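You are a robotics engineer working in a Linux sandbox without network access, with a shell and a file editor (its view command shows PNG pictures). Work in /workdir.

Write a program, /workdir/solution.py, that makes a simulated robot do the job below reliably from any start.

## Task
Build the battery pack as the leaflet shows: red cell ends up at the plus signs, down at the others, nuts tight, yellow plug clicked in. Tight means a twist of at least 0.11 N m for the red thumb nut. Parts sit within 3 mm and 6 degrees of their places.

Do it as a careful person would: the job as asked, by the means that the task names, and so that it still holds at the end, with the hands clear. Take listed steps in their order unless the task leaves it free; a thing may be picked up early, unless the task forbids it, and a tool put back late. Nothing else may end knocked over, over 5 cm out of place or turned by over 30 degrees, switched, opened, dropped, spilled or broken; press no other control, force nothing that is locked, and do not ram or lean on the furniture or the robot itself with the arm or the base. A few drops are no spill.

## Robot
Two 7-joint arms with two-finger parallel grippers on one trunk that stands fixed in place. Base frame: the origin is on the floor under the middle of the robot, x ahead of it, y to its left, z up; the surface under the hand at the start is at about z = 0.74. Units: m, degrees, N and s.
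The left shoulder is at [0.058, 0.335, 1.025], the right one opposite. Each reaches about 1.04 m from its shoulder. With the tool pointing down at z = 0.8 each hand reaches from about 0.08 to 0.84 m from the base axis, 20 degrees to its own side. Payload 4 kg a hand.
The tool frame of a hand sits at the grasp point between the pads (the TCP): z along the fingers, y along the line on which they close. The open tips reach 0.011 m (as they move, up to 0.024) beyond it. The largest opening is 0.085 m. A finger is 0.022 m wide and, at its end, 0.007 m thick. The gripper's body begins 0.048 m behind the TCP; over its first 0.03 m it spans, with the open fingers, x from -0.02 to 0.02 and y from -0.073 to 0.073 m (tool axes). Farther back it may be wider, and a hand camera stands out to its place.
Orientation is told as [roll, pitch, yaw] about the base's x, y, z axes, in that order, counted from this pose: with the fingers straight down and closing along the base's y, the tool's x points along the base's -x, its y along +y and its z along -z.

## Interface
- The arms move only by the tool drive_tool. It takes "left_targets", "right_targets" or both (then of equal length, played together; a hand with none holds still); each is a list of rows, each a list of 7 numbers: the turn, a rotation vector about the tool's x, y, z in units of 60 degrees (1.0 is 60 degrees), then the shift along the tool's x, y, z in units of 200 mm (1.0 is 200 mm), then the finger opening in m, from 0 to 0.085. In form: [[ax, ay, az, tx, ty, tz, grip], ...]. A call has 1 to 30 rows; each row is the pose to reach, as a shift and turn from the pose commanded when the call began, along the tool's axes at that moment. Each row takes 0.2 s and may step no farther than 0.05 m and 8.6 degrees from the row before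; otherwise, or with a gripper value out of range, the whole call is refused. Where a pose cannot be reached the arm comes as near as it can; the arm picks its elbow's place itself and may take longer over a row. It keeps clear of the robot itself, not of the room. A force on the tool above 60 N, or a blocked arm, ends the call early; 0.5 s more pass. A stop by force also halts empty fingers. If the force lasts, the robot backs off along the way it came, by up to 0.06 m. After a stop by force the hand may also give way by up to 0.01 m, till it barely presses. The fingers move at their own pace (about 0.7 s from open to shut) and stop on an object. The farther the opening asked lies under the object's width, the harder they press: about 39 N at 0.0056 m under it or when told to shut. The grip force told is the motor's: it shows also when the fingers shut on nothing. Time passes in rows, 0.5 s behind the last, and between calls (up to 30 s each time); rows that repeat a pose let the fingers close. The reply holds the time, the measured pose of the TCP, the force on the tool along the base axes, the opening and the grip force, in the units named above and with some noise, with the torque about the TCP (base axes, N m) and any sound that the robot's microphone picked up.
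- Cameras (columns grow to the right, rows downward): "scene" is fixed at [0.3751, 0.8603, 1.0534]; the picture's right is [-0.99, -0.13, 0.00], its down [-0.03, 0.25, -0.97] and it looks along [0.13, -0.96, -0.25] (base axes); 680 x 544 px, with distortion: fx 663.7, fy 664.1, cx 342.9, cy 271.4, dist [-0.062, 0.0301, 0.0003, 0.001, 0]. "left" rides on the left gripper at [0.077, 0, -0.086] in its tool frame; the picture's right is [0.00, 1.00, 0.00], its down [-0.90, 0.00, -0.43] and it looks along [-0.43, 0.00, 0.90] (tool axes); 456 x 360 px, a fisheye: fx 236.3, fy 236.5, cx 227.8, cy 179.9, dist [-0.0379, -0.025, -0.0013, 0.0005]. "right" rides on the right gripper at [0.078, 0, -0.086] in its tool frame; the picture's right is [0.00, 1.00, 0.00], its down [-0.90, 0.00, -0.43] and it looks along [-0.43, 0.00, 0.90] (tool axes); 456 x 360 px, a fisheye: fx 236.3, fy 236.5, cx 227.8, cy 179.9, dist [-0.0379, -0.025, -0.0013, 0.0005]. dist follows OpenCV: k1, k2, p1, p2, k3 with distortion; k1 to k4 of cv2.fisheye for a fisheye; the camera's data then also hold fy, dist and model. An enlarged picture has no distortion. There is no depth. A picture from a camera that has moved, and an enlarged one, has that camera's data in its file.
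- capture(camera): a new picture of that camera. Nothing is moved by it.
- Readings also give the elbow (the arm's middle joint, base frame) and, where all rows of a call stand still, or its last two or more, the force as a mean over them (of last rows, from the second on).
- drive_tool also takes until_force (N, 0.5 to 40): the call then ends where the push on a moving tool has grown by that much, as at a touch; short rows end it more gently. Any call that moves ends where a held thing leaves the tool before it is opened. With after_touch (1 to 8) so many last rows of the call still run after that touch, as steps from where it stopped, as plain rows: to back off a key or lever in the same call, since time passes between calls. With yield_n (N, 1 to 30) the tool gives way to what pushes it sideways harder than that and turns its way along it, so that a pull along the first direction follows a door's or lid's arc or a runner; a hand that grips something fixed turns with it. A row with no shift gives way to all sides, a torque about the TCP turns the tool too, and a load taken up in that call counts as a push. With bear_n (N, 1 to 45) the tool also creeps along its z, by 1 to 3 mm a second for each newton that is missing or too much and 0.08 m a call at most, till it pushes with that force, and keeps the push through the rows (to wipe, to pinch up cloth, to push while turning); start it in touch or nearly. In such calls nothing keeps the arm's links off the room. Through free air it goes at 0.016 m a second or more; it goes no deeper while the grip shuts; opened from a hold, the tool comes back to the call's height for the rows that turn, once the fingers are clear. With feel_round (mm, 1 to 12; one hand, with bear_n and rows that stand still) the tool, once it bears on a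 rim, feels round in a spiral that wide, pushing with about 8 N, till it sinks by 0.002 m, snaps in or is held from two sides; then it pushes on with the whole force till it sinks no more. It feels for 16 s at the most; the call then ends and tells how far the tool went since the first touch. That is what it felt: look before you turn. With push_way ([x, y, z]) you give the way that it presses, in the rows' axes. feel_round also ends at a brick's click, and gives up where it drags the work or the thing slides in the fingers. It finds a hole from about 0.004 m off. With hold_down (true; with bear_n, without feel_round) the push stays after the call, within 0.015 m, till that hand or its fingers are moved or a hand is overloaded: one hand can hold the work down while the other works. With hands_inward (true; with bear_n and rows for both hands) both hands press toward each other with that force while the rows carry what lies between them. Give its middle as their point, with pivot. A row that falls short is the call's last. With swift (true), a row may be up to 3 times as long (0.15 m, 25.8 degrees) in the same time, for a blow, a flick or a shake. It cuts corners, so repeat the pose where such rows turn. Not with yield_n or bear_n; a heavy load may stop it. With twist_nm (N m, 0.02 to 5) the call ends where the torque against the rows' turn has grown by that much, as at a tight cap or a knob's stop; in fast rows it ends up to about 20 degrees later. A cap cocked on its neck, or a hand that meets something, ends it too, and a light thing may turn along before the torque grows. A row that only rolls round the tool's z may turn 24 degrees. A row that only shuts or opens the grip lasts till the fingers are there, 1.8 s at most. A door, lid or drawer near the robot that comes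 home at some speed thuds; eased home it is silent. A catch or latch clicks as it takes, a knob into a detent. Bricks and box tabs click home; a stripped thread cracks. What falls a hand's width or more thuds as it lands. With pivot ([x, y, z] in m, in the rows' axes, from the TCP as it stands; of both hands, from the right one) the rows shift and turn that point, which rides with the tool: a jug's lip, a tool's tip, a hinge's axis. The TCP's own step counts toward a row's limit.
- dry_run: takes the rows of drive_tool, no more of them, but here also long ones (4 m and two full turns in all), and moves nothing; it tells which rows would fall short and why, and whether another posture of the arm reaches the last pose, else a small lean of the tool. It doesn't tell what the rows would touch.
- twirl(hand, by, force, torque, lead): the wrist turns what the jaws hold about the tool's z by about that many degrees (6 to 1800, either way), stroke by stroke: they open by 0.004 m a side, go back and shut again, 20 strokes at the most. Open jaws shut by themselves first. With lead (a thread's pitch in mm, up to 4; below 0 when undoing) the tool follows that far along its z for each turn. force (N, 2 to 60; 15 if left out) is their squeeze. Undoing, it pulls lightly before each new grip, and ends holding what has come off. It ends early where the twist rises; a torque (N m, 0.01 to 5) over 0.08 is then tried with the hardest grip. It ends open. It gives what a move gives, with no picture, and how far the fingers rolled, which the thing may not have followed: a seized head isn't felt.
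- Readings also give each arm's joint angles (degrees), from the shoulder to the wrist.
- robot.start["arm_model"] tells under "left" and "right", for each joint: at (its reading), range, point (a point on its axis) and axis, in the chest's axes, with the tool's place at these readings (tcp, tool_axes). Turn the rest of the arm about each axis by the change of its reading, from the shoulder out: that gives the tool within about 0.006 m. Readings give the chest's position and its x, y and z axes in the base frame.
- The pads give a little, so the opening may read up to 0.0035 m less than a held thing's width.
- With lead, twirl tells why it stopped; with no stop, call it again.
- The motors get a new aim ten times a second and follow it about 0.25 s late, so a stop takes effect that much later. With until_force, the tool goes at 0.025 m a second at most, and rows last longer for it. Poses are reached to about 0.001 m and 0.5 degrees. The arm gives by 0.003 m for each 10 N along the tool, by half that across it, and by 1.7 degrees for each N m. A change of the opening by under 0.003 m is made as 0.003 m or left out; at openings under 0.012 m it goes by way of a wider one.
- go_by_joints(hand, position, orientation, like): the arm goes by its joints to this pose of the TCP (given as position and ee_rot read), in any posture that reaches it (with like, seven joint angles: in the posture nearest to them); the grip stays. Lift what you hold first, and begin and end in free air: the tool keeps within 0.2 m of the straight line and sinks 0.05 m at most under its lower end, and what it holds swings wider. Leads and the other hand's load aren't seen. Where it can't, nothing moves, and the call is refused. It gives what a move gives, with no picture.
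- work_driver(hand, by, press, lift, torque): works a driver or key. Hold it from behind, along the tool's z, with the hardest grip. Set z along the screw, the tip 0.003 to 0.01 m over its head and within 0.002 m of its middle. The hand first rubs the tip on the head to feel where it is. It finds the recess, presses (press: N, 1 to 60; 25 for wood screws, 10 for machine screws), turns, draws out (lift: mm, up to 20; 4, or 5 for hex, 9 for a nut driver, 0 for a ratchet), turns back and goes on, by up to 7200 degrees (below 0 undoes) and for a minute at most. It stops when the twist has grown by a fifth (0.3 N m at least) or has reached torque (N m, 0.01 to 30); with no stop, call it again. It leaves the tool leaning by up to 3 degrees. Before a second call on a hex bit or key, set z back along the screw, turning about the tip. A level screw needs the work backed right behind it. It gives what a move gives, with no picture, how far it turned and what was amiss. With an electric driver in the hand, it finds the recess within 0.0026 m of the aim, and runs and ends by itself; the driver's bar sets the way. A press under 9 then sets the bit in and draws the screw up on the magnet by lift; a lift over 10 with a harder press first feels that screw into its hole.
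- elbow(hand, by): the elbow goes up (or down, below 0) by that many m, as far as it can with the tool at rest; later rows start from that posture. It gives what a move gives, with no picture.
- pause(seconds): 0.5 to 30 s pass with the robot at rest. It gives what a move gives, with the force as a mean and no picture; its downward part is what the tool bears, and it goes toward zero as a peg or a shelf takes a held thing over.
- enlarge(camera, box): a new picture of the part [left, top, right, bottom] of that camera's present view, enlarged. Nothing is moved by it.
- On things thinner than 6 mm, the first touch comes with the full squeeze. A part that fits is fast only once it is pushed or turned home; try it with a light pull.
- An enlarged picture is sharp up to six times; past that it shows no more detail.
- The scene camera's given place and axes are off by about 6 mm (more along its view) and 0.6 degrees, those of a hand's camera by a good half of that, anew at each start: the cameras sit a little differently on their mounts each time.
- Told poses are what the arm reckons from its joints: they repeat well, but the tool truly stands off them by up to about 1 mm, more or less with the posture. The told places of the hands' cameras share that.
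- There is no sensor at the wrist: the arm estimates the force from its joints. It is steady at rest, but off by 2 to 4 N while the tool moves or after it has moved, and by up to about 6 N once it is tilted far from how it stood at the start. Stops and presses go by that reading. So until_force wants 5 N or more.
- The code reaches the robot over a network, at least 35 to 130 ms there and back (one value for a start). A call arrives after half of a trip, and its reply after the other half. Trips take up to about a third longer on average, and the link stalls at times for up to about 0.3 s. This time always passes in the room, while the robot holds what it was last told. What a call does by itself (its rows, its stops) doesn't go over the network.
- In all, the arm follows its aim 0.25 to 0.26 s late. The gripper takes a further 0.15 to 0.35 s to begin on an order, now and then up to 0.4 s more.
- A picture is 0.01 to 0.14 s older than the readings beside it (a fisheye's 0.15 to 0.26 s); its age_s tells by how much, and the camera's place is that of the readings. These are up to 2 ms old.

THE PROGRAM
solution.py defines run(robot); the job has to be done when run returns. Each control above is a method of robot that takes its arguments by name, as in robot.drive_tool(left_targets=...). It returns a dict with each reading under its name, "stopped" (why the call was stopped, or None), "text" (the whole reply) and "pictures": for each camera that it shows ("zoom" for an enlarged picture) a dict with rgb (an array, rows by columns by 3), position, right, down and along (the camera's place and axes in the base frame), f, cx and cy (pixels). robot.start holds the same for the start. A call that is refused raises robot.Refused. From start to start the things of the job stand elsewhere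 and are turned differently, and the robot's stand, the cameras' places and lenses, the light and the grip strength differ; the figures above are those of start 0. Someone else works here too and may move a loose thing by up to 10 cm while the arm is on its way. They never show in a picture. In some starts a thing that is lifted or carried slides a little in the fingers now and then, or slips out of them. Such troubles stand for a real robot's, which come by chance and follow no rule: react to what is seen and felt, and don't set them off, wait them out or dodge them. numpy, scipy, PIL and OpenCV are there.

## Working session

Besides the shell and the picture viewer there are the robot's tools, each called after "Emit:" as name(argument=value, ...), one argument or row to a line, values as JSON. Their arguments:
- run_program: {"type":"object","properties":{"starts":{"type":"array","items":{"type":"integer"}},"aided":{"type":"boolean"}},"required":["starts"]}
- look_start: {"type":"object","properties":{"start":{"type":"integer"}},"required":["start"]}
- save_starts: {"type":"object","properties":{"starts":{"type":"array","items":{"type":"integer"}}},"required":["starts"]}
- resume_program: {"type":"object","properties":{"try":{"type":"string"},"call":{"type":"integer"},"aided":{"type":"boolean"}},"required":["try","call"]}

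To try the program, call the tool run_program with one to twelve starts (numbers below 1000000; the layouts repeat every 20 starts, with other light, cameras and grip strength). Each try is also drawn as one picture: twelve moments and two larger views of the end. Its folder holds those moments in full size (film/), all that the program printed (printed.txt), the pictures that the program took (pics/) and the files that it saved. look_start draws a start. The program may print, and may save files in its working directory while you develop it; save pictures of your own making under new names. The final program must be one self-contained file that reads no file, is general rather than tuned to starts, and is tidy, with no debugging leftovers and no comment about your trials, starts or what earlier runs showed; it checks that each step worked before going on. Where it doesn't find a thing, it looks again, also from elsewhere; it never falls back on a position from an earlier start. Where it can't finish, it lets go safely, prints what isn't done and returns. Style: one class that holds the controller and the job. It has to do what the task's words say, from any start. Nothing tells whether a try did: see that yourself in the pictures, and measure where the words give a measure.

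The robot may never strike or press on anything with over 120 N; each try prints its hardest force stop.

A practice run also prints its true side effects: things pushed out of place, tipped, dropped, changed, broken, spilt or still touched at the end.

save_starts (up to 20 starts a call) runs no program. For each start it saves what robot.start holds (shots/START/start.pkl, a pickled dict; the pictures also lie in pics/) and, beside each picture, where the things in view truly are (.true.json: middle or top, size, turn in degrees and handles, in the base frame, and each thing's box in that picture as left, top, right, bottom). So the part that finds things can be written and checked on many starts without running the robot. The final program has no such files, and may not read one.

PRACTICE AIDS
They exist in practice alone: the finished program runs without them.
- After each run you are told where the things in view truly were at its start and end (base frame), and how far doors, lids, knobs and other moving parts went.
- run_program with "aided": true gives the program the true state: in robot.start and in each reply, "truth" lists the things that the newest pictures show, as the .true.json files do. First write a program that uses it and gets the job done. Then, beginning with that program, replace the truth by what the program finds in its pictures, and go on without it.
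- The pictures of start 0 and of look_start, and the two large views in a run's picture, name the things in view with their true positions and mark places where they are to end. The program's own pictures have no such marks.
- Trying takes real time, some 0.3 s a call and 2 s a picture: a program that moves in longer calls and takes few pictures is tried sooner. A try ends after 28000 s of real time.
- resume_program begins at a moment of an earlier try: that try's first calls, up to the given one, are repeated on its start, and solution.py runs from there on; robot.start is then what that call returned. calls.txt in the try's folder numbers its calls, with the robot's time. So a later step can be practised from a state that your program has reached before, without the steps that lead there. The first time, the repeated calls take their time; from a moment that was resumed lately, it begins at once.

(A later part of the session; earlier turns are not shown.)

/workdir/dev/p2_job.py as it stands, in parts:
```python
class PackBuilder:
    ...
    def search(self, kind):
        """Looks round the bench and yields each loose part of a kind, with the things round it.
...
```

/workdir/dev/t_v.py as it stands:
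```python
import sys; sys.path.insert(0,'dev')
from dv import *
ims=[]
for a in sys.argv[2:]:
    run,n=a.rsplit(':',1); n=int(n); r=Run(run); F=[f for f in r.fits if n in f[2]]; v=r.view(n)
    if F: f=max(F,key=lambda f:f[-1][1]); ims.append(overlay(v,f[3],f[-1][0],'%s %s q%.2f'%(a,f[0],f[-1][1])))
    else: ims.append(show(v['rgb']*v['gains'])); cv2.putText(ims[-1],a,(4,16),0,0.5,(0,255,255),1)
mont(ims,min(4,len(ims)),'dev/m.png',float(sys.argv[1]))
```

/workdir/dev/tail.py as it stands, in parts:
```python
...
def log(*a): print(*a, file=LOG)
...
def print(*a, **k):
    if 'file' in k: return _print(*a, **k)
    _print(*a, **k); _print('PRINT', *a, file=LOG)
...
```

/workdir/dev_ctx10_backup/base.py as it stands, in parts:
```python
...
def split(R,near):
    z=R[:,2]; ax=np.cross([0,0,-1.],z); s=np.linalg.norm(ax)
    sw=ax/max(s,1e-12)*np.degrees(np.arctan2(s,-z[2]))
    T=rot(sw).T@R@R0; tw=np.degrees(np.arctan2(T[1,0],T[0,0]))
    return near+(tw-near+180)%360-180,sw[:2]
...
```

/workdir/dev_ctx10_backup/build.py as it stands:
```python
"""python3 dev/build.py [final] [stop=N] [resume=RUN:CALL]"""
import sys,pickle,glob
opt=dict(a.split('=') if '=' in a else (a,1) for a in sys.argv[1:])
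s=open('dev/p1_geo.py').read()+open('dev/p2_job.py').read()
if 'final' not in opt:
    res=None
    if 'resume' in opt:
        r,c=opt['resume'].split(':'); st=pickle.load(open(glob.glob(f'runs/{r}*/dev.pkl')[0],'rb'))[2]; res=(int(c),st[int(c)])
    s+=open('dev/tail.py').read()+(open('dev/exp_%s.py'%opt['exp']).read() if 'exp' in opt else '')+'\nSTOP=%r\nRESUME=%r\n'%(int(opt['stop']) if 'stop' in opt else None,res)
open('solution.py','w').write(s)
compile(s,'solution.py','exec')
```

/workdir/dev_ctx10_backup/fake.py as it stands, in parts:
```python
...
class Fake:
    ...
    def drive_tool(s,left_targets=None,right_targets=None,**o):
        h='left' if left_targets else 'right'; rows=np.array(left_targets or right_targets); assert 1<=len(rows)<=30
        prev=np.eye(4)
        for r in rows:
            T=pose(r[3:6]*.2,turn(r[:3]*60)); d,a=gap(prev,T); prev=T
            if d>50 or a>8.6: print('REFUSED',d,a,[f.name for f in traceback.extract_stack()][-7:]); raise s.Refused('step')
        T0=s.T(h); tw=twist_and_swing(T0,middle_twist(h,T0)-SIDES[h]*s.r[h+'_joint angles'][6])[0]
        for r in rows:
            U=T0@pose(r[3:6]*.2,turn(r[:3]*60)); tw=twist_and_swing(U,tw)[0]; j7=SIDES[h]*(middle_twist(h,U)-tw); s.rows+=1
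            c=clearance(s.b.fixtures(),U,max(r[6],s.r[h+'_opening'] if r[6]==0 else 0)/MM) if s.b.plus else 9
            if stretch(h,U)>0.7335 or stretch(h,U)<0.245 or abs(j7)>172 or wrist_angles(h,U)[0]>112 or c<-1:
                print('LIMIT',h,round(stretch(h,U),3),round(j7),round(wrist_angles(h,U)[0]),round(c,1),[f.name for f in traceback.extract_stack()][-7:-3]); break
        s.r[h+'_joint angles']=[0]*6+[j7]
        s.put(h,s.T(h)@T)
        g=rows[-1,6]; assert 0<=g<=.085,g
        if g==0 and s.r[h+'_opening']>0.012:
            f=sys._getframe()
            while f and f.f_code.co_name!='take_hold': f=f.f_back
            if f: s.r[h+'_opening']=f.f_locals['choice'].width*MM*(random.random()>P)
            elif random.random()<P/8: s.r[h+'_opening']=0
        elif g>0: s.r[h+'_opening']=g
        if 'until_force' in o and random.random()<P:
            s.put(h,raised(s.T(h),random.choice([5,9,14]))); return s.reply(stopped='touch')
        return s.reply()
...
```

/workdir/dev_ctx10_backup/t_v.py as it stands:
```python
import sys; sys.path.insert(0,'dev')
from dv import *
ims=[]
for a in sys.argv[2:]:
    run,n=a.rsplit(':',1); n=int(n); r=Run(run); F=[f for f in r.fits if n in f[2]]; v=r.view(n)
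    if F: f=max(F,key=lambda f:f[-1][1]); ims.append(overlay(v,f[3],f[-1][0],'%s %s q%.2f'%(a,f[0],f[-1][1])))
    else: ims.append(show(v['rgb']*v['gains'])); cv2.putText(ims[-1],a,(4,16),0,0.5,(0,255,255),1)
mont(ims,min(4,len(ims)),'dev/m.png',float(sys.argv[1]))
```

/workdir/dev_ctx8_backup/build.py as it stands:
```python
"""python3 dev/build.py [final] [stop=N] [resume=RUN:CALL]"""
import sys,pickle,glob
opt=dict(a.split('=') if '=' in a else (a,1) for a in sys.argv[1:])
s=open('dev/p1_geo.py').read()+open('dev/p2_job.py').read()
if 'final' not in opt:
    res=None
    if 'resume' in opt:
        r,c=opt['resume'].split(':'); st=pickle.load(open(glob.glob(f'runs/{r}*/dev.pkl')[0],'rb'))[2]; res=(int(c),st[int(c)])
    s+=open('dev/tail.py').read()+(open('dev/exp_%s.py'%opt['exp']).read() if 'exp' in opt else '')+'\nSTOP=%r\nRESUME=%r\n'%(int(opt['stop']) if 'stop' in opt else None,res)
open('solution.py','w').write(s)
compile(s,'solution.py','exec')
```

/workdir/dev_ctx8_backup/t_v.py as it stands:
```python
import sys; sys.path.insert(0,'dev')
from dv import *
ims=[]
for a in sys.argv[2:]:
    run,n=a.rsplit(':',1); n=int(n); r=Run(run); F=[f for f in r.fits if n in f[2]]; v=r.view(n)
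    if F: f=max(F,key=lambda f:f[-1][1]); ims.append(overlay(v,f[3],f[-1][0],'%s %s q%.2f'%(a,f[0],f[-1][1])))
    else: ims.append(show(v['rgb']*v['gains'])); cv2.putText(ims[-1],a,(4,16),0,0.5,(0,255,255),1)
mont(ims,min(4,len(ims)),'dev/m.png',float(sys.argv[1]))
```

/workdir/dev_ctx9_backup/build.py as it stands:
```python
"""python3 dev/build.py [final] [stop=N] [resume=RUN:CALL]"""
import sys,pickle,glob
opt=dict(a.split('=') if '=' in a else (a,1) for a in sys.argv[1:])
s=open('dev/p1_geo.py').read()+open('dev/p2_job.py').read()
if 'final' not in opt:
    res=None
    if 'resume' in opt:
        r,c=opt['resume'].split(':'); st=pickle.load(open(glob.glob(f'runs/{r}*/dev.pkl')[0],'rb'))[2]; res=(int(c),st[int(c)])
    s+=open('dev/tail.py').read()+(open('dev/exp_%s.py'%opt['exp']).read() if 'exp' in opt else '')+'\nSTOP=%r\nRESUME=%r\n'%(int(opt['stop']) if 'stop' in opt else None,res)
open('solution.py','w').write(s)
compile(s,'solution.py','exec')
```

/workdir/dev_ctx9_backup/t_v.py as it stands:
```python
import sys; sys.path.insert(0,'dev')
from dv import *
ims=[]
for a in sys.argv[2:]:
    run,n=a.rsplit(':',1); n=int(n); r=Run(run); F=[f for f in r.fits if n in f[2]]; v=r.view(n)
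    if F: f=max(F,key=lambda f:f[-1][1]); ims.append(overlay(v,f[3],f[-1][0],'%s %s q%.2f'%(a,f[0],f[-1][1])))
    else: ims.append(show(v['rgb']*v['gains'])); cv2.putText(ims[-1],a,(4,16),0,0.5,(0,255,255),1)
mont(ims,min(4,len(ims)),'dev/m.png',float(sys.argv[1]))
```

```bash
cd /workdir; export OMP_NUM_THREADS=1; grep "UPSET\|TRUE" runs/030_*/log.txt | sed 's/runs.030_start//;s/.log.txt//' | cut -c1-90; sed -i 's/round(wrist_angles(h,U)\[0\])/np.round(wrist_angles(h,U)[0])/' dev/fake.py; python3 dev/build.py && timeout 500 python3 dev/fake.py 2 0.03 2>&1 | tail -2; python3 dev/build.py exp=drop
```

```text
1400:UPSET frame -90 [0.00 -75.00 18.00 | 89.9 5.3 5.3]
1400:   TRUE grey cell frame [ -2. -82.  18.] yaw 7 tilt 90 [0.74, 0.776]
1400:   TRUE grey cell frame [145. -94.   7.] yaw 180 tilt 0 [0.74, 0.754]
1400:UPSET cover 180 [120.00 -75.00 14.00 | 180.0 -3.1 0.0]
1400:   TRUE blue pack cover [120. -75.   7.] yaw 0 tilt 0 [0.74, 0.754]
1403:UPSET frame -90 [-0.00 -75.00 18.00 | 90.0 -0.6 -0.6]
1403:   TRUE grey cell frame [ -3. -82.  18.] yaw -1 tilt 90 [0.74, 0.776]
1403:   TRUE grey cell frame [ 26. -95.   7.] yaw 180 tilt 0 [0.74, 0.754]
1403:UPSET cover 180 [0.00 -95.00 14.00 | -180.0 -0.6 0.0]
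1403:   TRUE blue pack cover [  0. -95.   7.] yaw 1 tilt 180 [0.74, 0.754]
1403:   TRUE blue pack cover [  22. -144.    7.] yaw 0 tilt 180 [0.74, 0.754]
1403:   TRUE blue pack cover [266. -76.   7.] yaw 180 tilt 0 [0.74, 0.754]
1409:UPSET frame -90 [-30.00 -75.00 18.00 | 6.5 -124.2 -124.2]
1409:   TRUE grey cell frame [-29. -68.  18.] yaw 186 tilt 90 [0.74, 0.776]
1409:   TRUE grey cell frame [ 56. -95.   7.] yaw 0 tilt 180 [0.74, 0.754]
1409:UPSET cover 90 [0.00 -75.00 18.00 | -89.9 4.0 -4.0]
1415:UPSET frame 90 [-0.00 -75.00 18.00 | -2.7 126.0 -126.0]
1415:   TRUE grey cell frame [  3. -82.  18.] yaw 183 tilt 90 [0.74, 0.776]
1415:   TRUE grey cell frame [ 85. -94.  15.] yaw 0 tilt 4 [0.74, 0.77]
1415:UPSET cover 180 [300.00 25.00 14.00 | -179.8 -7.4 -0.0]
1415:   TRUE blue pack cover [301.  26.   7.] yaw 185 tilt 180 [0.74, 0.754]
1415:   TRUE blue pack cover [300. -34.   7.] yaw 0 tilt 0 [0.74, 0.754]
The pack is built.
seed 1 calls 687 rows 4082 x 0.477 cpu 21
```

Emit:
run_program(
  starts=[1500,1501,1503,1505,1509,1511,1513,1518],
  aided=true,
)

```text
start 1500: the program ran to its end; ended at 1833 s after 867 calls; force stops 0; side effects: none; picture: runs/031_start1500/film.png
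truly, at the start (base frame, m): green cell middle [0.493, 0.286, 0.759], turned -98.0 degrees; green cell middle [0.487, 0.245, 0.759], turned -98.0 degrees; green cell middle [0.482, 0.203, 0.759], turned -98.0 degrees; green cell middle [0.476, 0.162, 0.759], turned -98.0 degrees; green cell middle [0.47, 0.12, 0.759], turned -98.0 degrees; green cell middle [0.464, 0.078, 0.759], turned -98.0 degrees; grey cell frame middle [0.446, -0.28, 0.747], turned -78.0 degrees; copper link middle [0.687, 0.019, 0.748], turned 4.0 degrees; copper link middle [0.73, -0.351, 0.748], turned 39.0 degrees; copper link middle [0.48, 0.009, 0.748], turned 22.0 degrees; blue pack cover middle [0.576, -0.319, 0.747], turned -99.0 degrees; red thumb nut middle [0.599, 0.343, 0.746], turned 83.0 degrees; red thumb nut middle [0.709, 0.273, 0.746], turned 20.0 degrees; yellow arming plug middle [0.564, 0.188, 0.746], turned -127.0 degrees; cell board middle [0.479, 0.182, 0.745], turned -98.0 degrees; cell holder middle [0.602, -0.034, 0.784], turned -95.0 degrees
truly, at the end (base frame, m): green cell middle [0.598, -0.086, 0.771], turned -124.0 degrees; green cell middle [0.602, -0.035, 0.771], turned 169.0 degrees; green cell middle [0.607, 0.017, 0.771], turned -4.0 degrees; green cell middle [0.6, -0.061, 0.771], turned 174.0 degrees; green cell middle [0.605, -0.009, 0.771], turned -173.0 degrees; green cell middle [0.609, 0.043, 0.771], turned 175.0 degrees; grey cell frame middle [0.604, -0.022, 0.791], turned -95.0 degrees; blue pack cover middle [0.604, -0.022, 0.805], turned -95.0 degrees; red thumb nut middle [0.595, -0.114, 0.818], turned -164.0 degrees; red thumb nut middle [0.611, 0.07, 0.818], turned -43.0 degrees; yellow arming plug middle [0.593, -0.138, 0.77],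 turned -95.0 degrees; folded yellow club t-shirt middle [0.524, 0.653, 0.771], turned -94.0 degrees; folded yellow club t-shirt middle [0.528, 0.657, 0.75], turned -96.0 degrees; cell board middle [0.479, 0.183, 0.745], turned -98.0 degrees; damper middle [0.393, -0.769, 0.8], turned -95.0 degrees; red coil spring middle [0.487, -0.765, 0.769], turned -95.0 degrees
The pack is built.

start 1501: the program ran to its end; ended at 2010 s after 979 calls; force stops 0; side effects: none; picture: runs/031_start1501/film.png
truly, at the start (base frame, m): green cell middle [0.368, 0.306, 0.759], turned -100.0 degrees; green cell middle [0.36, 0.264, 0.759], turned -100.0 degrees; green cell middle [0.353, 0.223, 0.759], turned -100.0 degrees; green cell middle [0.346, 0.181, 0.759], turned -100.0 degrees; green cell middle [0.339, 0.14, 0.759], turned -100.0 degrees; green cell middle [0.331, 0.099, 0.759], turned -100.0 degrees; grey cell frame middle [0.312, -0.19, 0.747], turned -106.0 degrees; copper link middle [0.536, -0.166, 0.748], turned 136.0 degrees; copper link middle [0.579, -0.387, 0.748], turned -96.0 degrees; copper link middle [0.497, -0.413, 0.748], turned 79.0 degrees; blue pack cover middle [0.47, -0.273, 0.747], turned 166.0 degrees; red thumb nut middle [0.506, 0.365, 0.746], turned -36.0 degrees; red thumb nut middle [0.476, 0.285, 0.746], turned -147.0 degrees; yellow arming plug middle [0.463, 0.166, 0.746], turned -8.0 degrees; plug rest middle [0.497, 0.209, 0.746], turned -95.0 degrees; cell board middle [0.35, 0.202, 0.745], turned -100.0 degrees
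truly, at the end (base frame, m): green cell middle [0.466, -0.065, 0.771], turned -4.0 degrees; green cell middle [0.47, -0.014, 0.771], turned -4.0 degrees; green cell middle [0.475, 0.039, 0.771], turned 96.0 degrees; green cell middle [0.468, -0.04, 0.771], turned 177.0 degrees; green cell middle [0.472, 0.012, 0.771], turned 176.0 degrees; green cell middle [0.476, 0.065, 0.771], turned -99.0 degrees; grey cell frame middle [0.471, 0.0, 0.791], turned -94.0 degrees; copper link middle [0.391, -0.352, 0.747], turned -116.0 degrees; copper link middle [0.497, -0.413, 0.748], turned 79.0 degrees; blue pack cover middle [0.472, 0.0, 0.805], turned -94.0 degrees; red thumb nut middle [0.464, -0.092, 0.818], turned -145.0 degrees; red thumb nut middle [0.478, 0.092, 0.818], turned 127.0 degrees; yellow arming plug middle [0.462, -0.116, 0.77], turned -94.0 degrees; folded yellow club t-shirt middle [0.385, 0.674, 0.771], turned -93.0 degrees; cell board middle [0.35, 0.202, 0.745], turned -100.0 degrees; folded yellow club t-shirt middle [0.389, 0.678, 0.75], turned -96.0 degrees
FAILED link
FAILED link
The pack is built.

start 1503: the program ran to its end; ended at 791 s after 445 calls; force stops 0; side effects: pk cell4 on the floor; picture: runs/031_start1503/film.png
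truly, at the start (base frame, m): green cell middle [0.414, 0.267, 0.759], turned -88.0 degrees; green cell middle [0.415, 0.225, 0.759], turned -88.0 degrees; green cell middle [0.416, 0.183, 0.759], turned -88.0 degrees; green cell middle [0.417, 0.141, 0.759], turned -88.0 degrees; green cell middle [0.419, 0.099, 0.759], turned -88.0 degrees; green cell middle [0.42, 0.057, 0.759], turned -88.0 degrees; grey cell frame middle [0.314, -0.425, 0.747], turned -94.0 degrees; copper link middle [0.479, -0.299, 0.748], turned 16.0 degrees; copper link middle [0.392, -0.23, 0.748], turned -27.0 degrees; copper link middle [0.522, -0.419, 0.748], turned -140.0 degrees; blue pack cover middle [0.42, -0.475, 0.747], turned 98.0 degrees; red thumb nut middle [0.586, 0.236, 0.746], turned -117.0 degrees; red thumb nut middle [0.497, 0.2, 0.746], turned 170.0 degrees; yellow arming plug middle [0.62, 0.18, 0.746], turned 163.0 degrees; plug rest middle [0.528, 0.116, 0.746], turned -94.0 degrees; cell board middle [0.417, 0.162, 0.745], turned -88.0 degrees
truly, at the end (base frame, m): green cell middle [0.504, -0.107, 0.771], turned -1.0 degrees; green cell middle [0.507, -0.055, 0.771], turned 44.0 degrees; green cell middle [0.502, -0.133, 0.771], turned 118.0 degrees; green cell middle [0.505, -0.081, 0.771], turned 176.0 degrees; green cell middle [0.509, -0.029, 0.771], turned 176.0 degrees; grey cell frame middle [0.314, -0.425, 0.747], turned -94.0 degrees; copper link middle [0.479, -0.299, 0.748], turned 16.0 degrees; copper link middle [0.392, -0.23, 0.748], turned -27.0 degrees; copper link middle [0.522, -0.419, 0.748], turned -140.0 degrees; blue pack cover middle [0.42, -0.475, 0.747], turned 98.0 degrees; red thumb nut middle [0.586, 0.236, 0.746], turned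 -117.0 degrees; red thumb nut middle [0.497, 0.2, 0.746], turned 170.0 degrees; yellow arming plug middle [0.62, 0.18, 0.746], turned 163.0 degrees; folded yellow club t-shirt middle [0.412, 0.58, 0.771], turned -93.0 degrees; folded yellow club t-shirt middle [0.415, 0.584, 0.75], turned -95.0 degrees; cell board middle [0.417, 0.162, 0.745], turned -88.0 degrees
FAILED cell
Not fitted: cell, frame, link, link, link, cover, nut, nut, plug.

start 1505: the program ran to its end; ended at 1878 s after 884 calls; force stops 0; side effects: none; picture: runs/031_start1505/film.png
truly, at the start (base frame, m): green cell middle [0.44, 0.346, 0.759], turned -89.0 degrees; green cell middle [0.44, 0.304, 0.759], turned -89.0 degrees; green cell middle [0.441, 0.262, 0.759], turned -89.0 degrees; green cell middle [0.442, 0.22, 0.759], turned -89.0 degrees; green cell middle [0.443, 0.178, 0.759], turned -89.0 degrees; green cell middle [0.444, 0.136, 0.759], turned -89.0 degrees; grey cell frame middle [0.455, -0.281, 0.747], turned -77.0 degrees; copper link middle [0.458, -0.021, 0.748], turned -110.0 degrees; copper link middle [0.518, -0.435, 0.748], turned 37.0 degrees; copper link middle [0.679, -0.359, 0.748], turned 13.0 degrees; blue pack cover middle [0.563, -0.28, 0.747], turned -76.0 degrees; red thumb nut middle [0.661, 0.273, 0.746], turned 114.0 degrees; red thumb nut middle [0.513, 0.223, 0.746], turned 130.0 degrees; yellow arming plug middle [0.74, 0.19, 0.746], turned -38.0 degrees; cell board middle [0.442, 0.241, 0.745], turned -89.0 degrees; plug rest middle [0.581, 0.223, 0.746], turned -88.0 degrees
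truly, at the end (base frame, m): green cell middle [0.582, -0.052, 0.771], turned 95.0 degrees; green cell middle [0.58, -0.001, 0.771], turned 3.0 degrees; green cell middle [0.58, -0.026, 0.771], turned 3.0 degrees; green cell middle [0.579, 0.026, 0.771], turned 163.0 degrees; grey cell frame middle [0.579, 0.013, 0.791], turned -88.0 degrees; blue pack cover middle [0.579, 0.013, 0.805], turned 92.0 degrees; red thumb nut middle [0.583, -0.079, 0.818], turned 45.0 degrees; red thumb nut middle [0.576, 0.105, 0.818], turned 64.0 degrees; yellow arming plug middle [0.584, -0.103, 0.77], turned 92.0 degrees; cell board middle [0.442, 0.241, 0.745], turned -89.0 degrees; plug rest middle [0.581, 0.223, 0.746], turned -88.0 degrees; damper middle [0.402, -0.757, 0.8], turned -88.0 degrees; damper middle [0.466, -0.755, 0.8], turned -88.0 degrees; red coil spring middle [0.559, -0.738, 0.769], turned -88.0 degrees; bleeding block middle [0.435, -0.788, 0.749], turned -88.0 degrees; damper middle [0.405, -0.821, 0.8], turned -88.0 degrees
The pack is built.

start 1509: the program ran to its end; ended at 2096 s after 926 calls; force stops 0; side effects: none; picture: runs/031_start1509/film.png
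truly, at the start (base frame, m): green cell middle [0.616, 0.32, 0.759], turned -94.0 degrees; green cell middle [0.614, 0.278, 0.759], turned -94.0 degrees; green cell middle [0.611, 0.236, 0.759], turned -94.0 degrees; green cell middle [0.608, 0.194, 0.759], turned -94.0 degrees; green cell middle [0.606, 0.152, 0.759], turned -94.0 degrees; green cell middle [0.603, 0.111, 0.759], turned -94.0 degrees; grey cell frame middle [0.529, -0.321, 0.747], turned -97.0 degrees; copper link middle [0.754, -0.235, 0.748], turned -133.0 degrees; copper link middle [0.548, -0.179, 0.748], turned 67.0 degrees; copper link middle [0.739, -0.325, 0.748], turned -139.0 degrees; blue pack cover middle [0.662, -0.302, 0.747], turned -102.0 degrees; red thumb nut middle [0.824, 0.341, 0.746], turned 122.0 degrees; red thumb nut middle [0.71, 0.244, 0.746], turned 119.0 degrees; yellow arming plug middle [0.803, 0.136, 0.746], turned -37.0 degrees; cell board middle [0.61, 0.215, 0.745], turned -94.0 degrees; cell holder middle [0.713, -0.046, 0.784], turned -97.0 degrees
truly, at the end (base frame, m): green cell middle [0.707, -0.099, 0.771], turned -21.0 degrees; green cell middle [0.713, -0.047, 0.771], turned 19.0 degrees; green cell middle [0.719, 0.004, 0.771], turned 73.0 degrees; green cell middle [0.71, -0.073, 0.771], turned 173.0 degrees; green cell middle [0.716, -0.021, 0.771], turned 173.0 degrees; green cell middle [0.722, 0.031, 0.771], turned 42.0 degrees; grey cell frame middle [0.714, -0.034, 0.791], turned -97.0 degrees; blue pack cover middle [0.714, -0.034, 0.805], turned -97.0 degrees; red thumb nut middle [0.703, -0.125, 0.818], turned 102.0 degrees; red thumb nut middle [0.725, 0.057, 0.818], turned 82.0 degrees; yellow arming plug middle [0.701, -0.149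, 0.77], turned -96.0 degrees; damper middle [0.416, -0.766, 0.8], turned -97.0 degrees; cell board middle [0.61, 0.215, 0.745], turned -94.0 degrees; folded yellow club t-shirt middle [0.658, 0.643, 0.771], turned -96.0 degrees; damper middle [0.48, -0.774, 0.8], turned -97.0 degrees; folded yellow club t-shirt middle [0.661, 0.647, 0.75], turned -98.0 degrees
The pack is built.

start 1511: the program ran to its end; ended at 1446 s after 778 calls; force stops 0; side effects: pk base tipped; picture: runs/031_start1511/film.png
truly, at the start (base frame, m): green cell middle [0.344, 0.314, 0.759], turned -81.0 degrees; green cell middle [0.351, 0.273, 0.759], turned -81.0 degrees; green cell middle [0.357, 0.231, 0.759], turned -81.0 degrees; green cell middle [0.364, 0.19, 0.759], turned -81.0 degrees; green cell middle [0.37, 0.148, 0.759], turned -81.0 degrees; green cell middle [0.376, 0.107, 0.759], turned -81.0 degrees; grey cell frame middle [0.389, -0.195, 0.747], turned -85.0 degrees; copper link middle [0.576, -0.006, 0.748], turned -47.0 degrees; copper link middle [0.551, -0.165, 0.748], turned 61.0 degrees; copper link middle [0.652, -0.343, 0.748], turned 147.0 degrees; blue pack cover middle [0.488, -0.298, 0.747], turned -77.0 degrees; red thumb nut middle [0.568, 0.27, 0.746], turned -175.0 degrees; red thumb nut middle [0.436, 0.266, 0.746], turned -3.0 degrees; yellow arming plug middle [0.437, 0.218, 0.748], turned 173.0 degrees; plug rest middle [0.491, 0.275, 0.746], turned -86.0 degrees; cell board middle [0.36, 0.21, 0.745], turned -81.0 degrees
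truly, at the end (base frame, m): green cell middle [0.569, 0.011, 0.763], turned 132.0 degrees; green cell middle [0.537, 0.051, 0.763], turned -53.0 degrees; green cell middle [0.52, 0.071, 0.763], turned 131.0 degrees; green cell middle [0.486, 0.11, 0.763], turned 126.0 degrees; green cell middle [0.502, 0.09, 0.763], turned -51.0 degrees; green cell middle [0.553, 0.031, 0.763], turned 129.0 degrees; grey cell frame middle [0.513, 0.048, 0.764], turned -49.0 degrees; blue pack cover middle [0.501, 0.039, 0.764], turned 130.0 degrees; red thumb nut middle [0.568, 0.27, 0.746], turned -175.0 degrees; red thumb nut middle [0.432, 0.1, 0.764], turned 131.0 degrees; yellow arming plug middle [0.437, 0.218, 0.748], turned 173.0 degrees; plug rest middle [0.491, 0.275, 0.746], turned -86.0 degrees; cell board middle [0.36, 0.21, 0.745], turned -81.0 degrees; damper middle [0.415, -0.707, 0.8], turned -86.0 degrees; damper middle [0.351, -0.712, 0.8], turned -86.0 degrees; red coil spring middle [0.506, -0.687, 0.769], turned -86.0 degrees
FAILED nut
FAILED nut
FAILED plug
The pack is built.

start 1513: the program ran to its end; ended at 1828 s after 863 calls; force stops 0; side effects: none; picture: runs/031_start1513/film.png
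truly, at the start (base frame, m): green cell middle [0.394, 0.327, 0.759], turned -99.0 degrees; green cell middle [0.388, 0.286, 0.759], turned -99.0 degrees; green cell middle [0.381, 0.245, 0.759], turned -99.0 degrees; green cell middle [0.375, 0.203, 0.759], turned -99.0 degrees; green cell middle [0.368, 0.162, 0.759], turned -99.0 degrees; green cell middle [0.362, 0.12, 0.759], turned -99.0 degrees; grey cell frame middle [0.372, -0.238, 0.747], turned -92.0 degrees; copper link middle [0.355, -0.419, 0.748], turned -104.0 degrees; copper link middle [0.679, -0.395, 0.748], turned 121.0 degrees; copper link middle [0.599, -0.37, 0.748], turned -4.0 degrees; blue pack cover middle [0.434, -0.335, 0.747], turned -88.0 degrees; red thumb nut middle [0.486, 0.253, 0.746], turned 38.0 degrees; red thumb nut middle [0.552, 0.206, 0.746], turned -61.0 degrees; yellow arming plug middle [0.577, 0.122, 0.746], turned -59.0 degrees; plug rest middle [0.506, 0.153, 0.746], turned -92.0 degrees; cell board middle [0.378, 0.224, 0.745], turned -99.0 degrees
truly, at the end (base frame, m): green cell middle [0.489, -0.122, 0.771], turned -1.0 degrees; green cell middle [0.49, -0.071, 0.771], turned -2.0 degrees; green cell middle [0.492, -0.018, 0.771], turned 113.0 degrees; green cell middle [0.489, -0.096, 0.771], turned 44.0 degrees; green cell middle [0.491, -0.044, 0.771], turned 178.0 degrees; green cell middle [0.492, 0.008, 0.771], turned 179.0 degrees; grey cell frame middle [0.49, -0.057, 0.791], turned -92.0 degrees; blue pack cover middle [0.49, -0.057, 0.805], turned -92.0 degrees; red thumb nut middle [0.488, -0.149, 0.818], turned -52.0 degrees; red thumb nut middle [0.493, 0.035, 0.818], turned 95.0 degrees; yellow arming plug middle [0.487, -0.173, 0.77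], turned -91.0 degrees; cell board middle [0.378, 0.224, 0.745], turned -99.0 degrees; plug rest middle [0.506, 0.153, 0.746], turned -92.0 degrees; red coil spring middle [0.42, -0.805, 0.769], turned -92.0 degrees; damper middle [0.327, -0.816, 0.8], turned -92.0 degrees
The pack is built.

start 1518: the program ran to its end; ended at 1809 s after 872 calls; force stops 0; side effects: none; picture: runs/031_start1518/film.png
truly, at the start (base frame, m): green cell middle [0.46, 0.268, 0.759], turned -100.0 degrees; green cell middle [0.453, 0.226, 0.759], turned -100.0 degrees; green cell middle [0.446, 0.185, 0.759], turned -100.0 degrees; green cell middle [0.438, 0.144, 0.759], turned -100.0 degrees; green cell middle [0.431, 0.102, 0.759], turned -100.0 degrees; green cell middle [0.424, 0.061, 0.759], turned -100.0 degrees; grey cell frame middle [0.379, -0.211, 0.747], turned -78.0 degrees; copper link middle [0.635, -0.408, 0.748], turned 45.0 degrees; copper link middle [0.393, -0.074, 0.748], turned -14.0 degrees; copper link middle [0.646, -0.283, 0.748], turned 92.0 degrees; blue pack cover middle [0.486, -0.283, 0.747], turned 86.0 degrees; red thumb nut middle [0.553, 0.426, 0.746], turned 17.0 degrees; red thumb nut middle [0.703, 0.231, 0.746], turned 9.0 degrees; yellow arming plug middle [0.616, 0.165, 0.746], turned -137.0 degrees; cell holder middle [0.522, -0.026, 0.784], turned -96.0 degrees; leaflet middle [0.755, -0.037, 0.873], turned -96.0 degrees
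truly, at the end (base frame, m): green cell middle [0.516, -0.079, 0.771], turned -158.0 degrees; green cell middle [0.519, -0.054, 0.771], turned -36.0 degrees; green cell middle [0.53, 0.051, 0.771], turned 173.0 degrees; grey cell frame middle [0.523, -0.014, 0.791], turned -96.0 degrees; blue pack cover middle [0.523, -0.014, 0.805], turned 84.0 degrees; red thumb nut middle [0.532, 0.077, 0.818], turned 147.0 degrees; yellow arming plug middle [0.512, -0.13, 0.77], turned -96.0 degrees; folded yellow club t-shirt middle [0.454, 0.665, 0.75], turned -97.0 degrees; cell board middle [0.442, 0.164, 0.745], turned -100.0 degrees; plug rest middle [0.553, 0.194, 0.746], turned -96.0 degrees; red coil spring middle [0.4, -0.756, 0.769], turned -96.0 degrees; damper middle [0.306, -0.76, 0.8], turned -96.0 degrees; damper middle [0.242, -0.753, 0.8], turned -96.0 degrees
The pack is built.
```

```bash
cd /workdir; cat runs/031_*/log.txt | grep -c "^DROP"; awk '/=== STEP nut/{f++} f==1' runs/031_start1511/log.txt | grep -v "fit fit_fallen\|set_fing\|settled" | grep -v "^[0-9]* t[0-9]* travel.*) $" | cut -c1-260 | head -64
```

```text
71
=== STEP nut [-92.00 0.00 72.00 | 0.0 0.0 0.0] after call 659 t 1134 cpu 82
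   fit locate feat [662] x1 q 0.86 [497.11 65.08 740.47 | -0.0 0.0 -85.4] d [-1.05 -0.11 0.00 | 0.0 0.0 0.0]
   spot nut 664 ['[435.95 265.49 740.49 | 0.0 0.0 49.6]', '[568.14 269.20 740.43 | -0.0 0.0 -16.2]']
   spot nut 666 ['[435.69 266.12 740.49 | 0.0 0.0 89.2]', '[567.94 269.27 740.43 | 0.0 0.0 13.8]']
   fit examine nut [667] x7 q 0.79 [436.04 268.51 738.04 | 4.3 -9.4 88.2] d [2.40 -0.32 -2.45 | -3.2 -8.8 -0.8]
PICK nut [436.04 268.51 738.04 | 6.8 -7.0 88.5] left cost 0.0 [0.00 0.00 27.50 | 0.0 0.0 0.0]
   fit pick nut [669] x1 q 0.89 [435.16 266.86 738.96 | 0.2 0.1 89.8] d [-1.51 0.84 1.16 | 0.3 8.8 1.2]
670 t1151 close_on<pick<fetch l 6 [434.9 266.6 787. ] [-0.2, -0.1, 89.6] F [-0.9, -0.4, 0.1] T [-0.15, -0.08, 0.09] o25.6 J(-35 69 -81 117 75 73 12) 
671 t1152 settle<close_on<pick<fetch l 2 [434.9 266.6 787.1] [-0.1, -0.1, 89.6] F [-0.9, -0.4, 0.1] T [-0.15, -0.09, 0.08] o25.6 J(-35 69 -81 117 75 73 12) 
672 t1154 close_on<pick<fetch l 6 [435.4 267.1 765.9] [0.0, 0.0, 90.0] F [0.1, 0.3, 0.7] T [-0.14, 0.16, 0.09] o25.6 J(-34 72 -79 118 78 72 11) 
674 t1157 lift<pick<fetch l 4 [435.4 266.7 791.2] [0.0, 0.0, 90.1] F [0.3, 0.5, -0.9] T [-0.29, 0.04, -0.09] o16.0 J(-35 69 -82 117 74 74 12) 
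   fit measure_held nut [677] x1 q 0.96 [410.19 149.61 837.99 | 0.6 0.4 119.8] d [-0.68 0.44 0.89 | 0.4 -0.2 0.0]
   held [-0.68 0.44 -26.61 | 0.4 -0.2 0.0]
678 t1163 line_up l 3 [447.8 154.  863.9] [-0.3, 0.0, 120.1] F [-1.1, -0.2, -0.2] T [-0.1, -0.11, -0.1] o16.0 J(-19 60 -82 104 62 76 -20) 
679 t1166 line_up l 11 [489.7 158.6 853.5] [-0.3, 0.1, 120.1] F [0.4, -0.5, 0.6] T [-0.1, 0.05, -0.11] o16.0 J(-18 63 -81 98 64 78 -15) 
680 t1167 settle<line_up l 2 [489.8 158.2 851.7] [-0.4, 0.1, 120.1] F [0.2, 0.0, 0.8] T [-0.14, -0.01, -0.09] o16.0 J(-18 63 -80 98 64 78 -15) 
681 t1169 enter l 10 [489.6 157.5 844.8] [-0.3, 0.1, 120.1] F [0.1, -0.1, 1.3] T [-0.11, -0.06, 0.1] o16.0 J(-18 63 -80 98 65 77 -15) 
   dip nut lag -0.04 off 0.06 -0.03
682 t1170 push_home l 2 [489.4 157.6 842.6] [-0.3, 0.1, 120.1] F [0.1, 0.3, 4.4] T [-0.14, 0.0, 0.05] o16.0 J(-18 64 -80 99 65 77 -15) 
   short -1.28 snapped False
683 t1232 tighten l 0 [490.6 157.  840. ] [-0.4, -0.6, -60.7] F [-0.8, 1.0, 0.3] T [-0.23, -0.28, 0.09] o24.8 J(-15 54 -66 99 54 65 174) ['fingers rolled: 900.0', 'strokes: 6']
   TRUE red thumb nut [-92.   1.  81.] yaw -70 tilt 0 [0.815, 0.828]
684 t1303 tighten l 0 [490.5 157.7 836.9] [-0.9, -0.4, -51.2] F [-0.6, -0.4, 0.9] T [-0.09, -0.01, 0.14] o24.4 J(-14 52 -60 98 50 61 168) ['fingers rolled: 890.0', 'strokes: 6']
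685 t1353 tighten l 0 [491.4 152.3 842.9] [2.3, -1.8, -140.1] F [-0.2, 0.2, 1.5] T [-0.12, -0.14, 0.0] o0.0 J(-13 49 -58 99 46 57 -100) ['heard: thud', 'fingers rolled: 240.0', 'strokes: 4', 'stopped: the grip shut on nothing']
   TRUE red thumb nut [-40. -62.  24.] yaw 216 tilt 90 [0.753, 0.775]
686 t1355 tighten l 0 [491.4 152.3 842.8] [2.3, -1.8, -140.1] F [-0.2, 0.2, 1.4] T [-0.11, -0.13, 0.0] o0.0 J(-13 49 -58 99 46 57 -100) ['fingers rolled: 0.0', 'strokes: 0', 'stopped: the jaws are shut, and hold nothing']
687 t1357 tighten l 0 [491.4 152.3 842.8] [2.3, -1.8, -140.1] F [-0.2, 0.2, 1.5] T [-0.12, -0.14, 0.0] o0.0 J(-13 49 -58 99 46 57 -100) ['fingers rolled: 0.0', 'strokes: 0', 'stopped: the jaws are shut, and hold nothing']
PRINT Trouble: the nut doesn't get tight.
   fit find_at_seat nut [690, 692] x4 q 0.23 [488.30 157.26 809.74 | -6.4 5.5 -85.0] d [-0.58 -1.39 -2.73 | -7.6 -0.3 0.3]
   seated False
   fit locate feat [694] x1 q 0.00 [497.11 65.08 740.47 | -0.0 0.0 -85.4] d [0.00 0.00 0.00 | 0.0 0.0 0.0]
   fit locate feat [696] x1 q 0.00 [497.11 65.08 740.47 | -0.0 0.0 -85.4] d [0.00 0.00 0.00 | 0.0 0.0 0.0]
   fit locate feat [698] x1 q 0.00 [497.11 65.08 740.47 | -0.0 0.0 -85.4] d [0.00 0.00 0.00 | 0.0 0.0 0.0]
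PRINT Trouble: the holder couldn't be measured.
   fit locate feat [700] x1 q 0.00 [497.11 65.08 740.47 | -0.0 0.0 -85.4] d [0.00 0.00 0.00 | 0.0 0.0 0.0]
   fit locate feat [702] x1 q 0.00 [497.11 65.08 740.47 | -0.0 0.0 -85.4] d [0.00 0.00 0.00 | 0.0 0.0 0.0]
   fit locate feat [704] x1 q 0.00 [497.11 65.08 740.47 | -0.0 0.0 -85.4] d [0.00 0.00 0.00 | 0.0 0.0 0.0]
PRINT Trouble: the holder couldn't be measured.
   fit locate feat [706] x1 q 0.00 [497.11 65.08 740.47 | -0.0 0.0 -85.4] d [0.00 0.00 0.00 | 0.0 0.0 0.0]
   fit locate feat [708] x1 q 0.00 [497.11 65.08 740.47 | -0.0 0.0 -85.4] d [0.00 0.00 0.00 | 0.0 0.0 0.0]
   fit locate feat [710] x1 q 0.00 [497.11 65.08 740.47 | -0.0 0.0 -85.4] d [0.00 0.00 0.00 | 0.0 0.0 0.0]
PRINT Trouble: the holder couldn't be measured.
   fit locate feat [712] x1 q 0.00 [497.11 65.08 740.47 | -0.0 0.0 -85.4] d [0.00 0.00 0.00 | 0.0 0.0 0.0]
   fit locate feat [714] x1 q 0.00 [497.11 65.08 740.47 | -0.0 0.0 -85.4] d [0.00 0.00 0.00 | 0.0 0.0 0.0]
   fit locate feat [716] x1 q 0.00 [497.11 65.08 740.47 | -0.0 0.0 -85.4] d [0.00 0.00 0.00 | 0.0 0.0 0.0]
PRINT Trouble: the holder couldn't be measured.
FAILED nut
```

```bash
cd /workdir; export OMP_NUM_THREADS=1; ls runs/031_start1511/film; cat runs/0{26,27,29,31}_*/log.txt | grep "tighten" | grep "stopped" | sed 's/J(.*) //; s/fingers rolled/r/; s/strokes/s/' | cut -c1-175 | sed -n '1,14p'; python3 dev/t_v.py 0.7 031:1511:662 031:1511:677 031:1511:690 031:1511:692
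```

```text
00_0s.png
01_54s.png
02_99s.png
03_161s.png
04_259s.png
05_399s.png
06_556s.png
07_735s.png
08_882s.png
09_1051s.png
10_1232s.png
11_1446s.png
465 t981 tighten l 0 [611.5  70.2 839.9] [0.6, 0.6, 104.0] F [-2.0, -0.7, -2.3] T [0.11, -0.44, 0.15] o24.3 ['r: 446.0', 's: 5', 'stopped: the twist at the wrist rose to the t
519 t1274 tighten r 0 [ 594.  -113.1  835.3] [0.0, 0.8, 164.5] F [-0.2, 2.1, -0.5] T [-0.41, -0.15, -0.07] o23.9 ['r: 373.0', 's: 7', 'stopped: the twist at the wrist rose to 
499 t995 tighten l 0 [551.7  65.2 839.1] [0.8, -0.7, 137.7] F [-0.2, -1.5, -0.5] T [0.28, 0.1, 0.02] o24.9 ['r: 399.0', 's: 5', 'stopped: the twist at the wrist rose to the to
538 t1231 tighten l 0 [ 547.9 -119.7  842.2] [0.2, -0.5, 128.8] F [-0.1, -1.3, -1.2] T [0.25, 0.09, -0.11] o24.4 ['r: 426.0', 's: 5', 'stopped: the twist at the wrist rose to 
478 t982 tighten l 0 [461.6  70.1 839.1] [0.1, -0.7, -27.6] F [-1.6, -0.3, -0.4] T [0.24, -0.27, -0.02] o24.4 ['r: 327.0', 's: 4', 'stopped: the twist at the wrist rose to the
511 t1212 tighten l 0 [ 442.4 -112.4  841. ] [0.7, 0.1, 90.6] F [-1.1, -0.2, -0.3] T [0.09, -0.09, 0.01] o24.4 ['r: 373.0', 's: 5', 'stopped: the twist at the wrist rose to th
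477 t960 tighten l 0 [575.8 106.  839.9] [1.0, 0.1, 113.1] F [0.2, 0.7, -3.0] T [-0.08, 0.06, -0.11] o24.4 ['r: 442.0', 's: 5', 'stopped: the twist at the wrist rose to the to
505 t1182 tighten l 0 [583.1 -78.3 839.7] [0.3, -0.5, 168.9] F [0.8, -0.3, -1.1] T [0.16, 0.2, 0.16] o23.6 ['r: 399.0', 's: 5', 'stopped: the twist at the wrist rose to the to
470 t963 tighten l 0 [567.6  82.1 838.8] [0.3, -0.2, 123.7] F [2.9, -0.8, 1.8] T [-0.03, 0.33, 0.09] o24.4 ['r: 426.0', 's: 5', 'stopped: the twist at the wrist rose to the to
499 t1186 tighten l 0 [ 586.8 -100.5  841.4] [-0.5, -0.9, 157.6] F [0.6, -0.1, -1.1] T [-0.04, -0.05, -0.07] o23.6 ['r: 399.0', 's: 5', 'stopped: the twist at the wrist rose t
464 t963 tighten l 0 [549.7  18.5 841. ] [0.9, 0.7, 76.2] F [0.0, 0.3, -1.3] T [-0.13, -0.04, 0.11] o24.5 ['r: 394.0', 's: 5', 'stopped: the twist at the wrist rose to the tor
493 t1196 tighten l 0 [ 537.2 -166.   839.6] [0.5, -0.4, 133.4] F [0.4, -1.1, -0.8] T [0.22, 0.06, 0.04] o24.5 ['r: 419.0', 's: 6', 'stopped: the twist at the wrist rose to th
453 t997 tighten l 0 [724.8  58.6 841.7] [1.3, 1.1, 151.1] F [2.1, -0.6, -0.8] T [-0.03, 0.48, -0.03] o23.7 ['r: 425.0', 's: 5', 'stopped: the twist at the wrist rose to the t
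516 t1296 tighten r 0 [ 703.5 -124.8  842.5] [0.5, -0.7, 100.9] F [1.2, -1.0, -0.1] T [0.21, 0.16, 0.03] o23.7 ['r: 322.0', 's: 4', 'stopped: the twist at the wrist rose to th
```

View /workdir/dev/m.png

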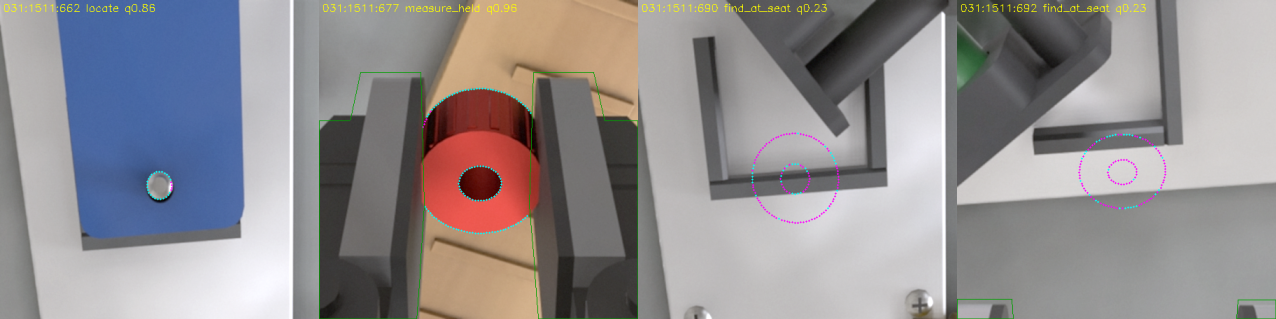

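```bash
cd /workdir; export OMP_NUM_THREADS=1; cat > dev/t_tw.py <<'E'
import sys,glob,re,numpy as np
rows=[]
for f in sorted(glob.glob('runs/%s_*/log.txt'%sys.argv[1])):
    cur=None
    for l in open(f):
        m=re.search(r'fit locate feat .*? q \S+ \[(\S+) (\S+) (\S+) \| \S+ \S+ (\S+)\]',l)
        if m: H=np.array(m.groups(),float)
        m=re.match(r'=== STEP nut \[(\S+)',l)
        if m: sx=float(m[1]); cur=[f[5:].split('/')[0].replace('_start',':'),sx,[]]; rows.append(cur); tot=0
        m=re.match(r'(\d+) t(\d+) tighten (\w) 0 \[(.*?)\] \[(.*?)\] F \[(.*?)\].*rolled: ([\d.]+).*strokes: (\d+)(.*)',l)
        if m and cur:
            p=np.array(m[4].split(),float); tot+=float(m[7]); a=np.radians(H[3]); d=p[:2]-H[:2]-sx*np.array([np.cos(a),np.sin(a)])
            cur[2].append((m[3],p[2]-H[2]-27.5-max(76.8-tot/450,72),np.linalg.norm(d),float(m[7]),int(m[8]),np.hypot(*eval(m[5])[:2]),'T' if 'torque asked' in m[9] else '!' if 'stopped' in m[9] else ''))
rows=[r for r in rows if r[2]]
print(len(rows))
for k in range(3):
    z=np.array([r[2][k][1] for r in rows if len(r[2])>k]); d=np.array([r[2][k][2] for r in rows if len(r[2])>k]); print(k,'dz',np.percentile(z,[0,5,25,50,75,95,100]).round(1),'xy',np.percentile(d,[50,95,100]).round(1))
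print('total',np.percentile([sum(t[3] for t in r[2]) for r in rows],[0,2,5,25,50,75,95,100]))
R=sorted(rows,key=lambda r:min(t[1] for t in r[2]))
for r in (R if len(sys.argv)>2 else R[:12]+R[-3:]): print(r[0],r[1],r[2][0][0],' | '.join('dz%+.1f xy%.1f r%.0f s%d tilt%.1f%s'%t[1:] for t in r[2]))
E
python3 dev/t_tw.py '0[23]?'; sed -n '683,686p' runs/031_start1511/calls.txt | cut -c1-300
```

```text
120
0 dz [-5.3 -3.1 -1.1 -0.2  0.5  2.   2.7] xy [0.8 1.9 2.4]
1 dz [-5.1 -3.2 -1.2  0.   1.1  2.3  3.7] xy [0.8 1.5 2.4]
2 dz [-4.3 -3.1 -1.1  0.4  1.4  2.8  4.5] xy [0.7 1.5 4.8]
total [2030.   2127.38 2149.5  2163.   2173.5  2191.   2206.5  2247.  ]
031:1500 92.0 r dz-5.3 xy1.3 r950 s6 tilt0.6 | dz-3.7 xy0.9 r900 s6 tilt0.1 | dz-3.4 xy0.3 r278 s5 tilt0.1T
027:1217 92.0 r dz-5.1 xy1.0 r960 s6 tilt0.6 | dz-5.1 xy0.3 r660 s6 tilt0.6 | dz-4.3 xy1.2 r394 s9 tilt0.5 | dz-4.2 xy1.3 r53 s5 tilt0.1T
024:1009 92.0 r dz-4.6 xy0.7 r940 s6 tilt0.9 | dz-4.2 xy0.7 r890 s6 tilt0.7 | dz-3.9 xy0.7 r333 s6 tilt0.5T
027:1200 92.0 r dz-4.5 xy1.1 r950 s6 tilt0.3 | dz-3.1 xy0.9 r731 s6 tilt0.2 | dz-2.3 xy1.0 r420 s8 tilt0.1 | dz-2.3 xy1.3 r74 s2 tilt0.1T
026:1100 92.0 r dz-4.1 xy0.6 r950 s6 tilt0.5 | dz-4.1 xy0.8 r900 s6 tilt0.9 | dz-3.8 xy1.3 r373 s7 tilt0.8T
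031:1511 -92.0 l dz-2.8 xy0.9 r900 s6 tilt0.7 | dz-3.9 xy1.2 r890 s6 tilt1.0 | dz+2.6 xy4.8 r240 s4 tilt2.9! | dz+2.5 xy4.8 r0 s0 tilt2.9! | dz+2.5 xy4.8 r0 s0 tilt2.9!
027:1205 92.0 l dz-2.2 xy1.2 r840 s6 tilt0.4 | dz-3.6 xy0.5 r930 s6 tilt1.1 | dz-3.3 xy1.0 r328 s7 tilt1.2 | dz-3.4 xy0.6 r37 s2 tilt1.2T
024:1016 -92.0 l dz-3.4 xy0.5 r890 s6 tilt0.4 | dz-2.9 xy0.3 r890 s6 tilt0.4 | dz-3.6 xy1.1 r393 s6 tilt0.4T
024:1003 -92.0 l dz-3.1 xy1.2 r890 s6 tilt0.2 | dz-3.1 xy0.4 r900 s6 tilt0.6 | dz-2.1 xy0.1 r374 s5 tilt0.5T
027:1204 -92.0 l dz-0.7 xy1.0 r900 s6 tilt0.3 | dz-1.9 xy1.4 r900 s6 tilt0.3 | dz-3.0 xy1.0 r447 s6 tilt0.3T
029:1306 -92.0 l dz-3.0 xy1.5 r880 s6 tilt0.8 | dz-2.1 xy0.9 r890 s6 tilt0.9 | dz-1.5 xy1.5 r433 s5 tilt0.9T
024:1006 92.0 l dz-2.7 xy0.2 r870 s6 tilt1.0 | dz-2.6 xy1.6 r900 s6 tilt1.0 | dz-2.3 xy1.3 r399 s5 tilt1.6T
026:1102 92.0 l dz+2.4 xy1.0 r880 s6 tilt0.8 | dz+2.3 xy0.8 r890 s6 tilt0.7 | dz+2.8 xy1.1 r426 s5 tilt0.5T
027:1203 92.0 l dz+2.3 xy0.9 r880 s6 tilt0.2 | dz+3.7 xy0.5 r900 s6 tilt0.7 | dz+4.5 xy0.5 r420 s5 tilt1.3T
027:1203 -92.0 l dz+2.7 xy0.2 r890 s6 tilt0.7 | dz+3.0 xy0.9 r900 s6 tilt0.9 | dz+4.2 xy0.3 r373 s5 tilt0.9T
683 1231.8 s twirl
684 1302.9 s twirl
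685 1353.1 s twirl
686 1355.2 s twirl
```

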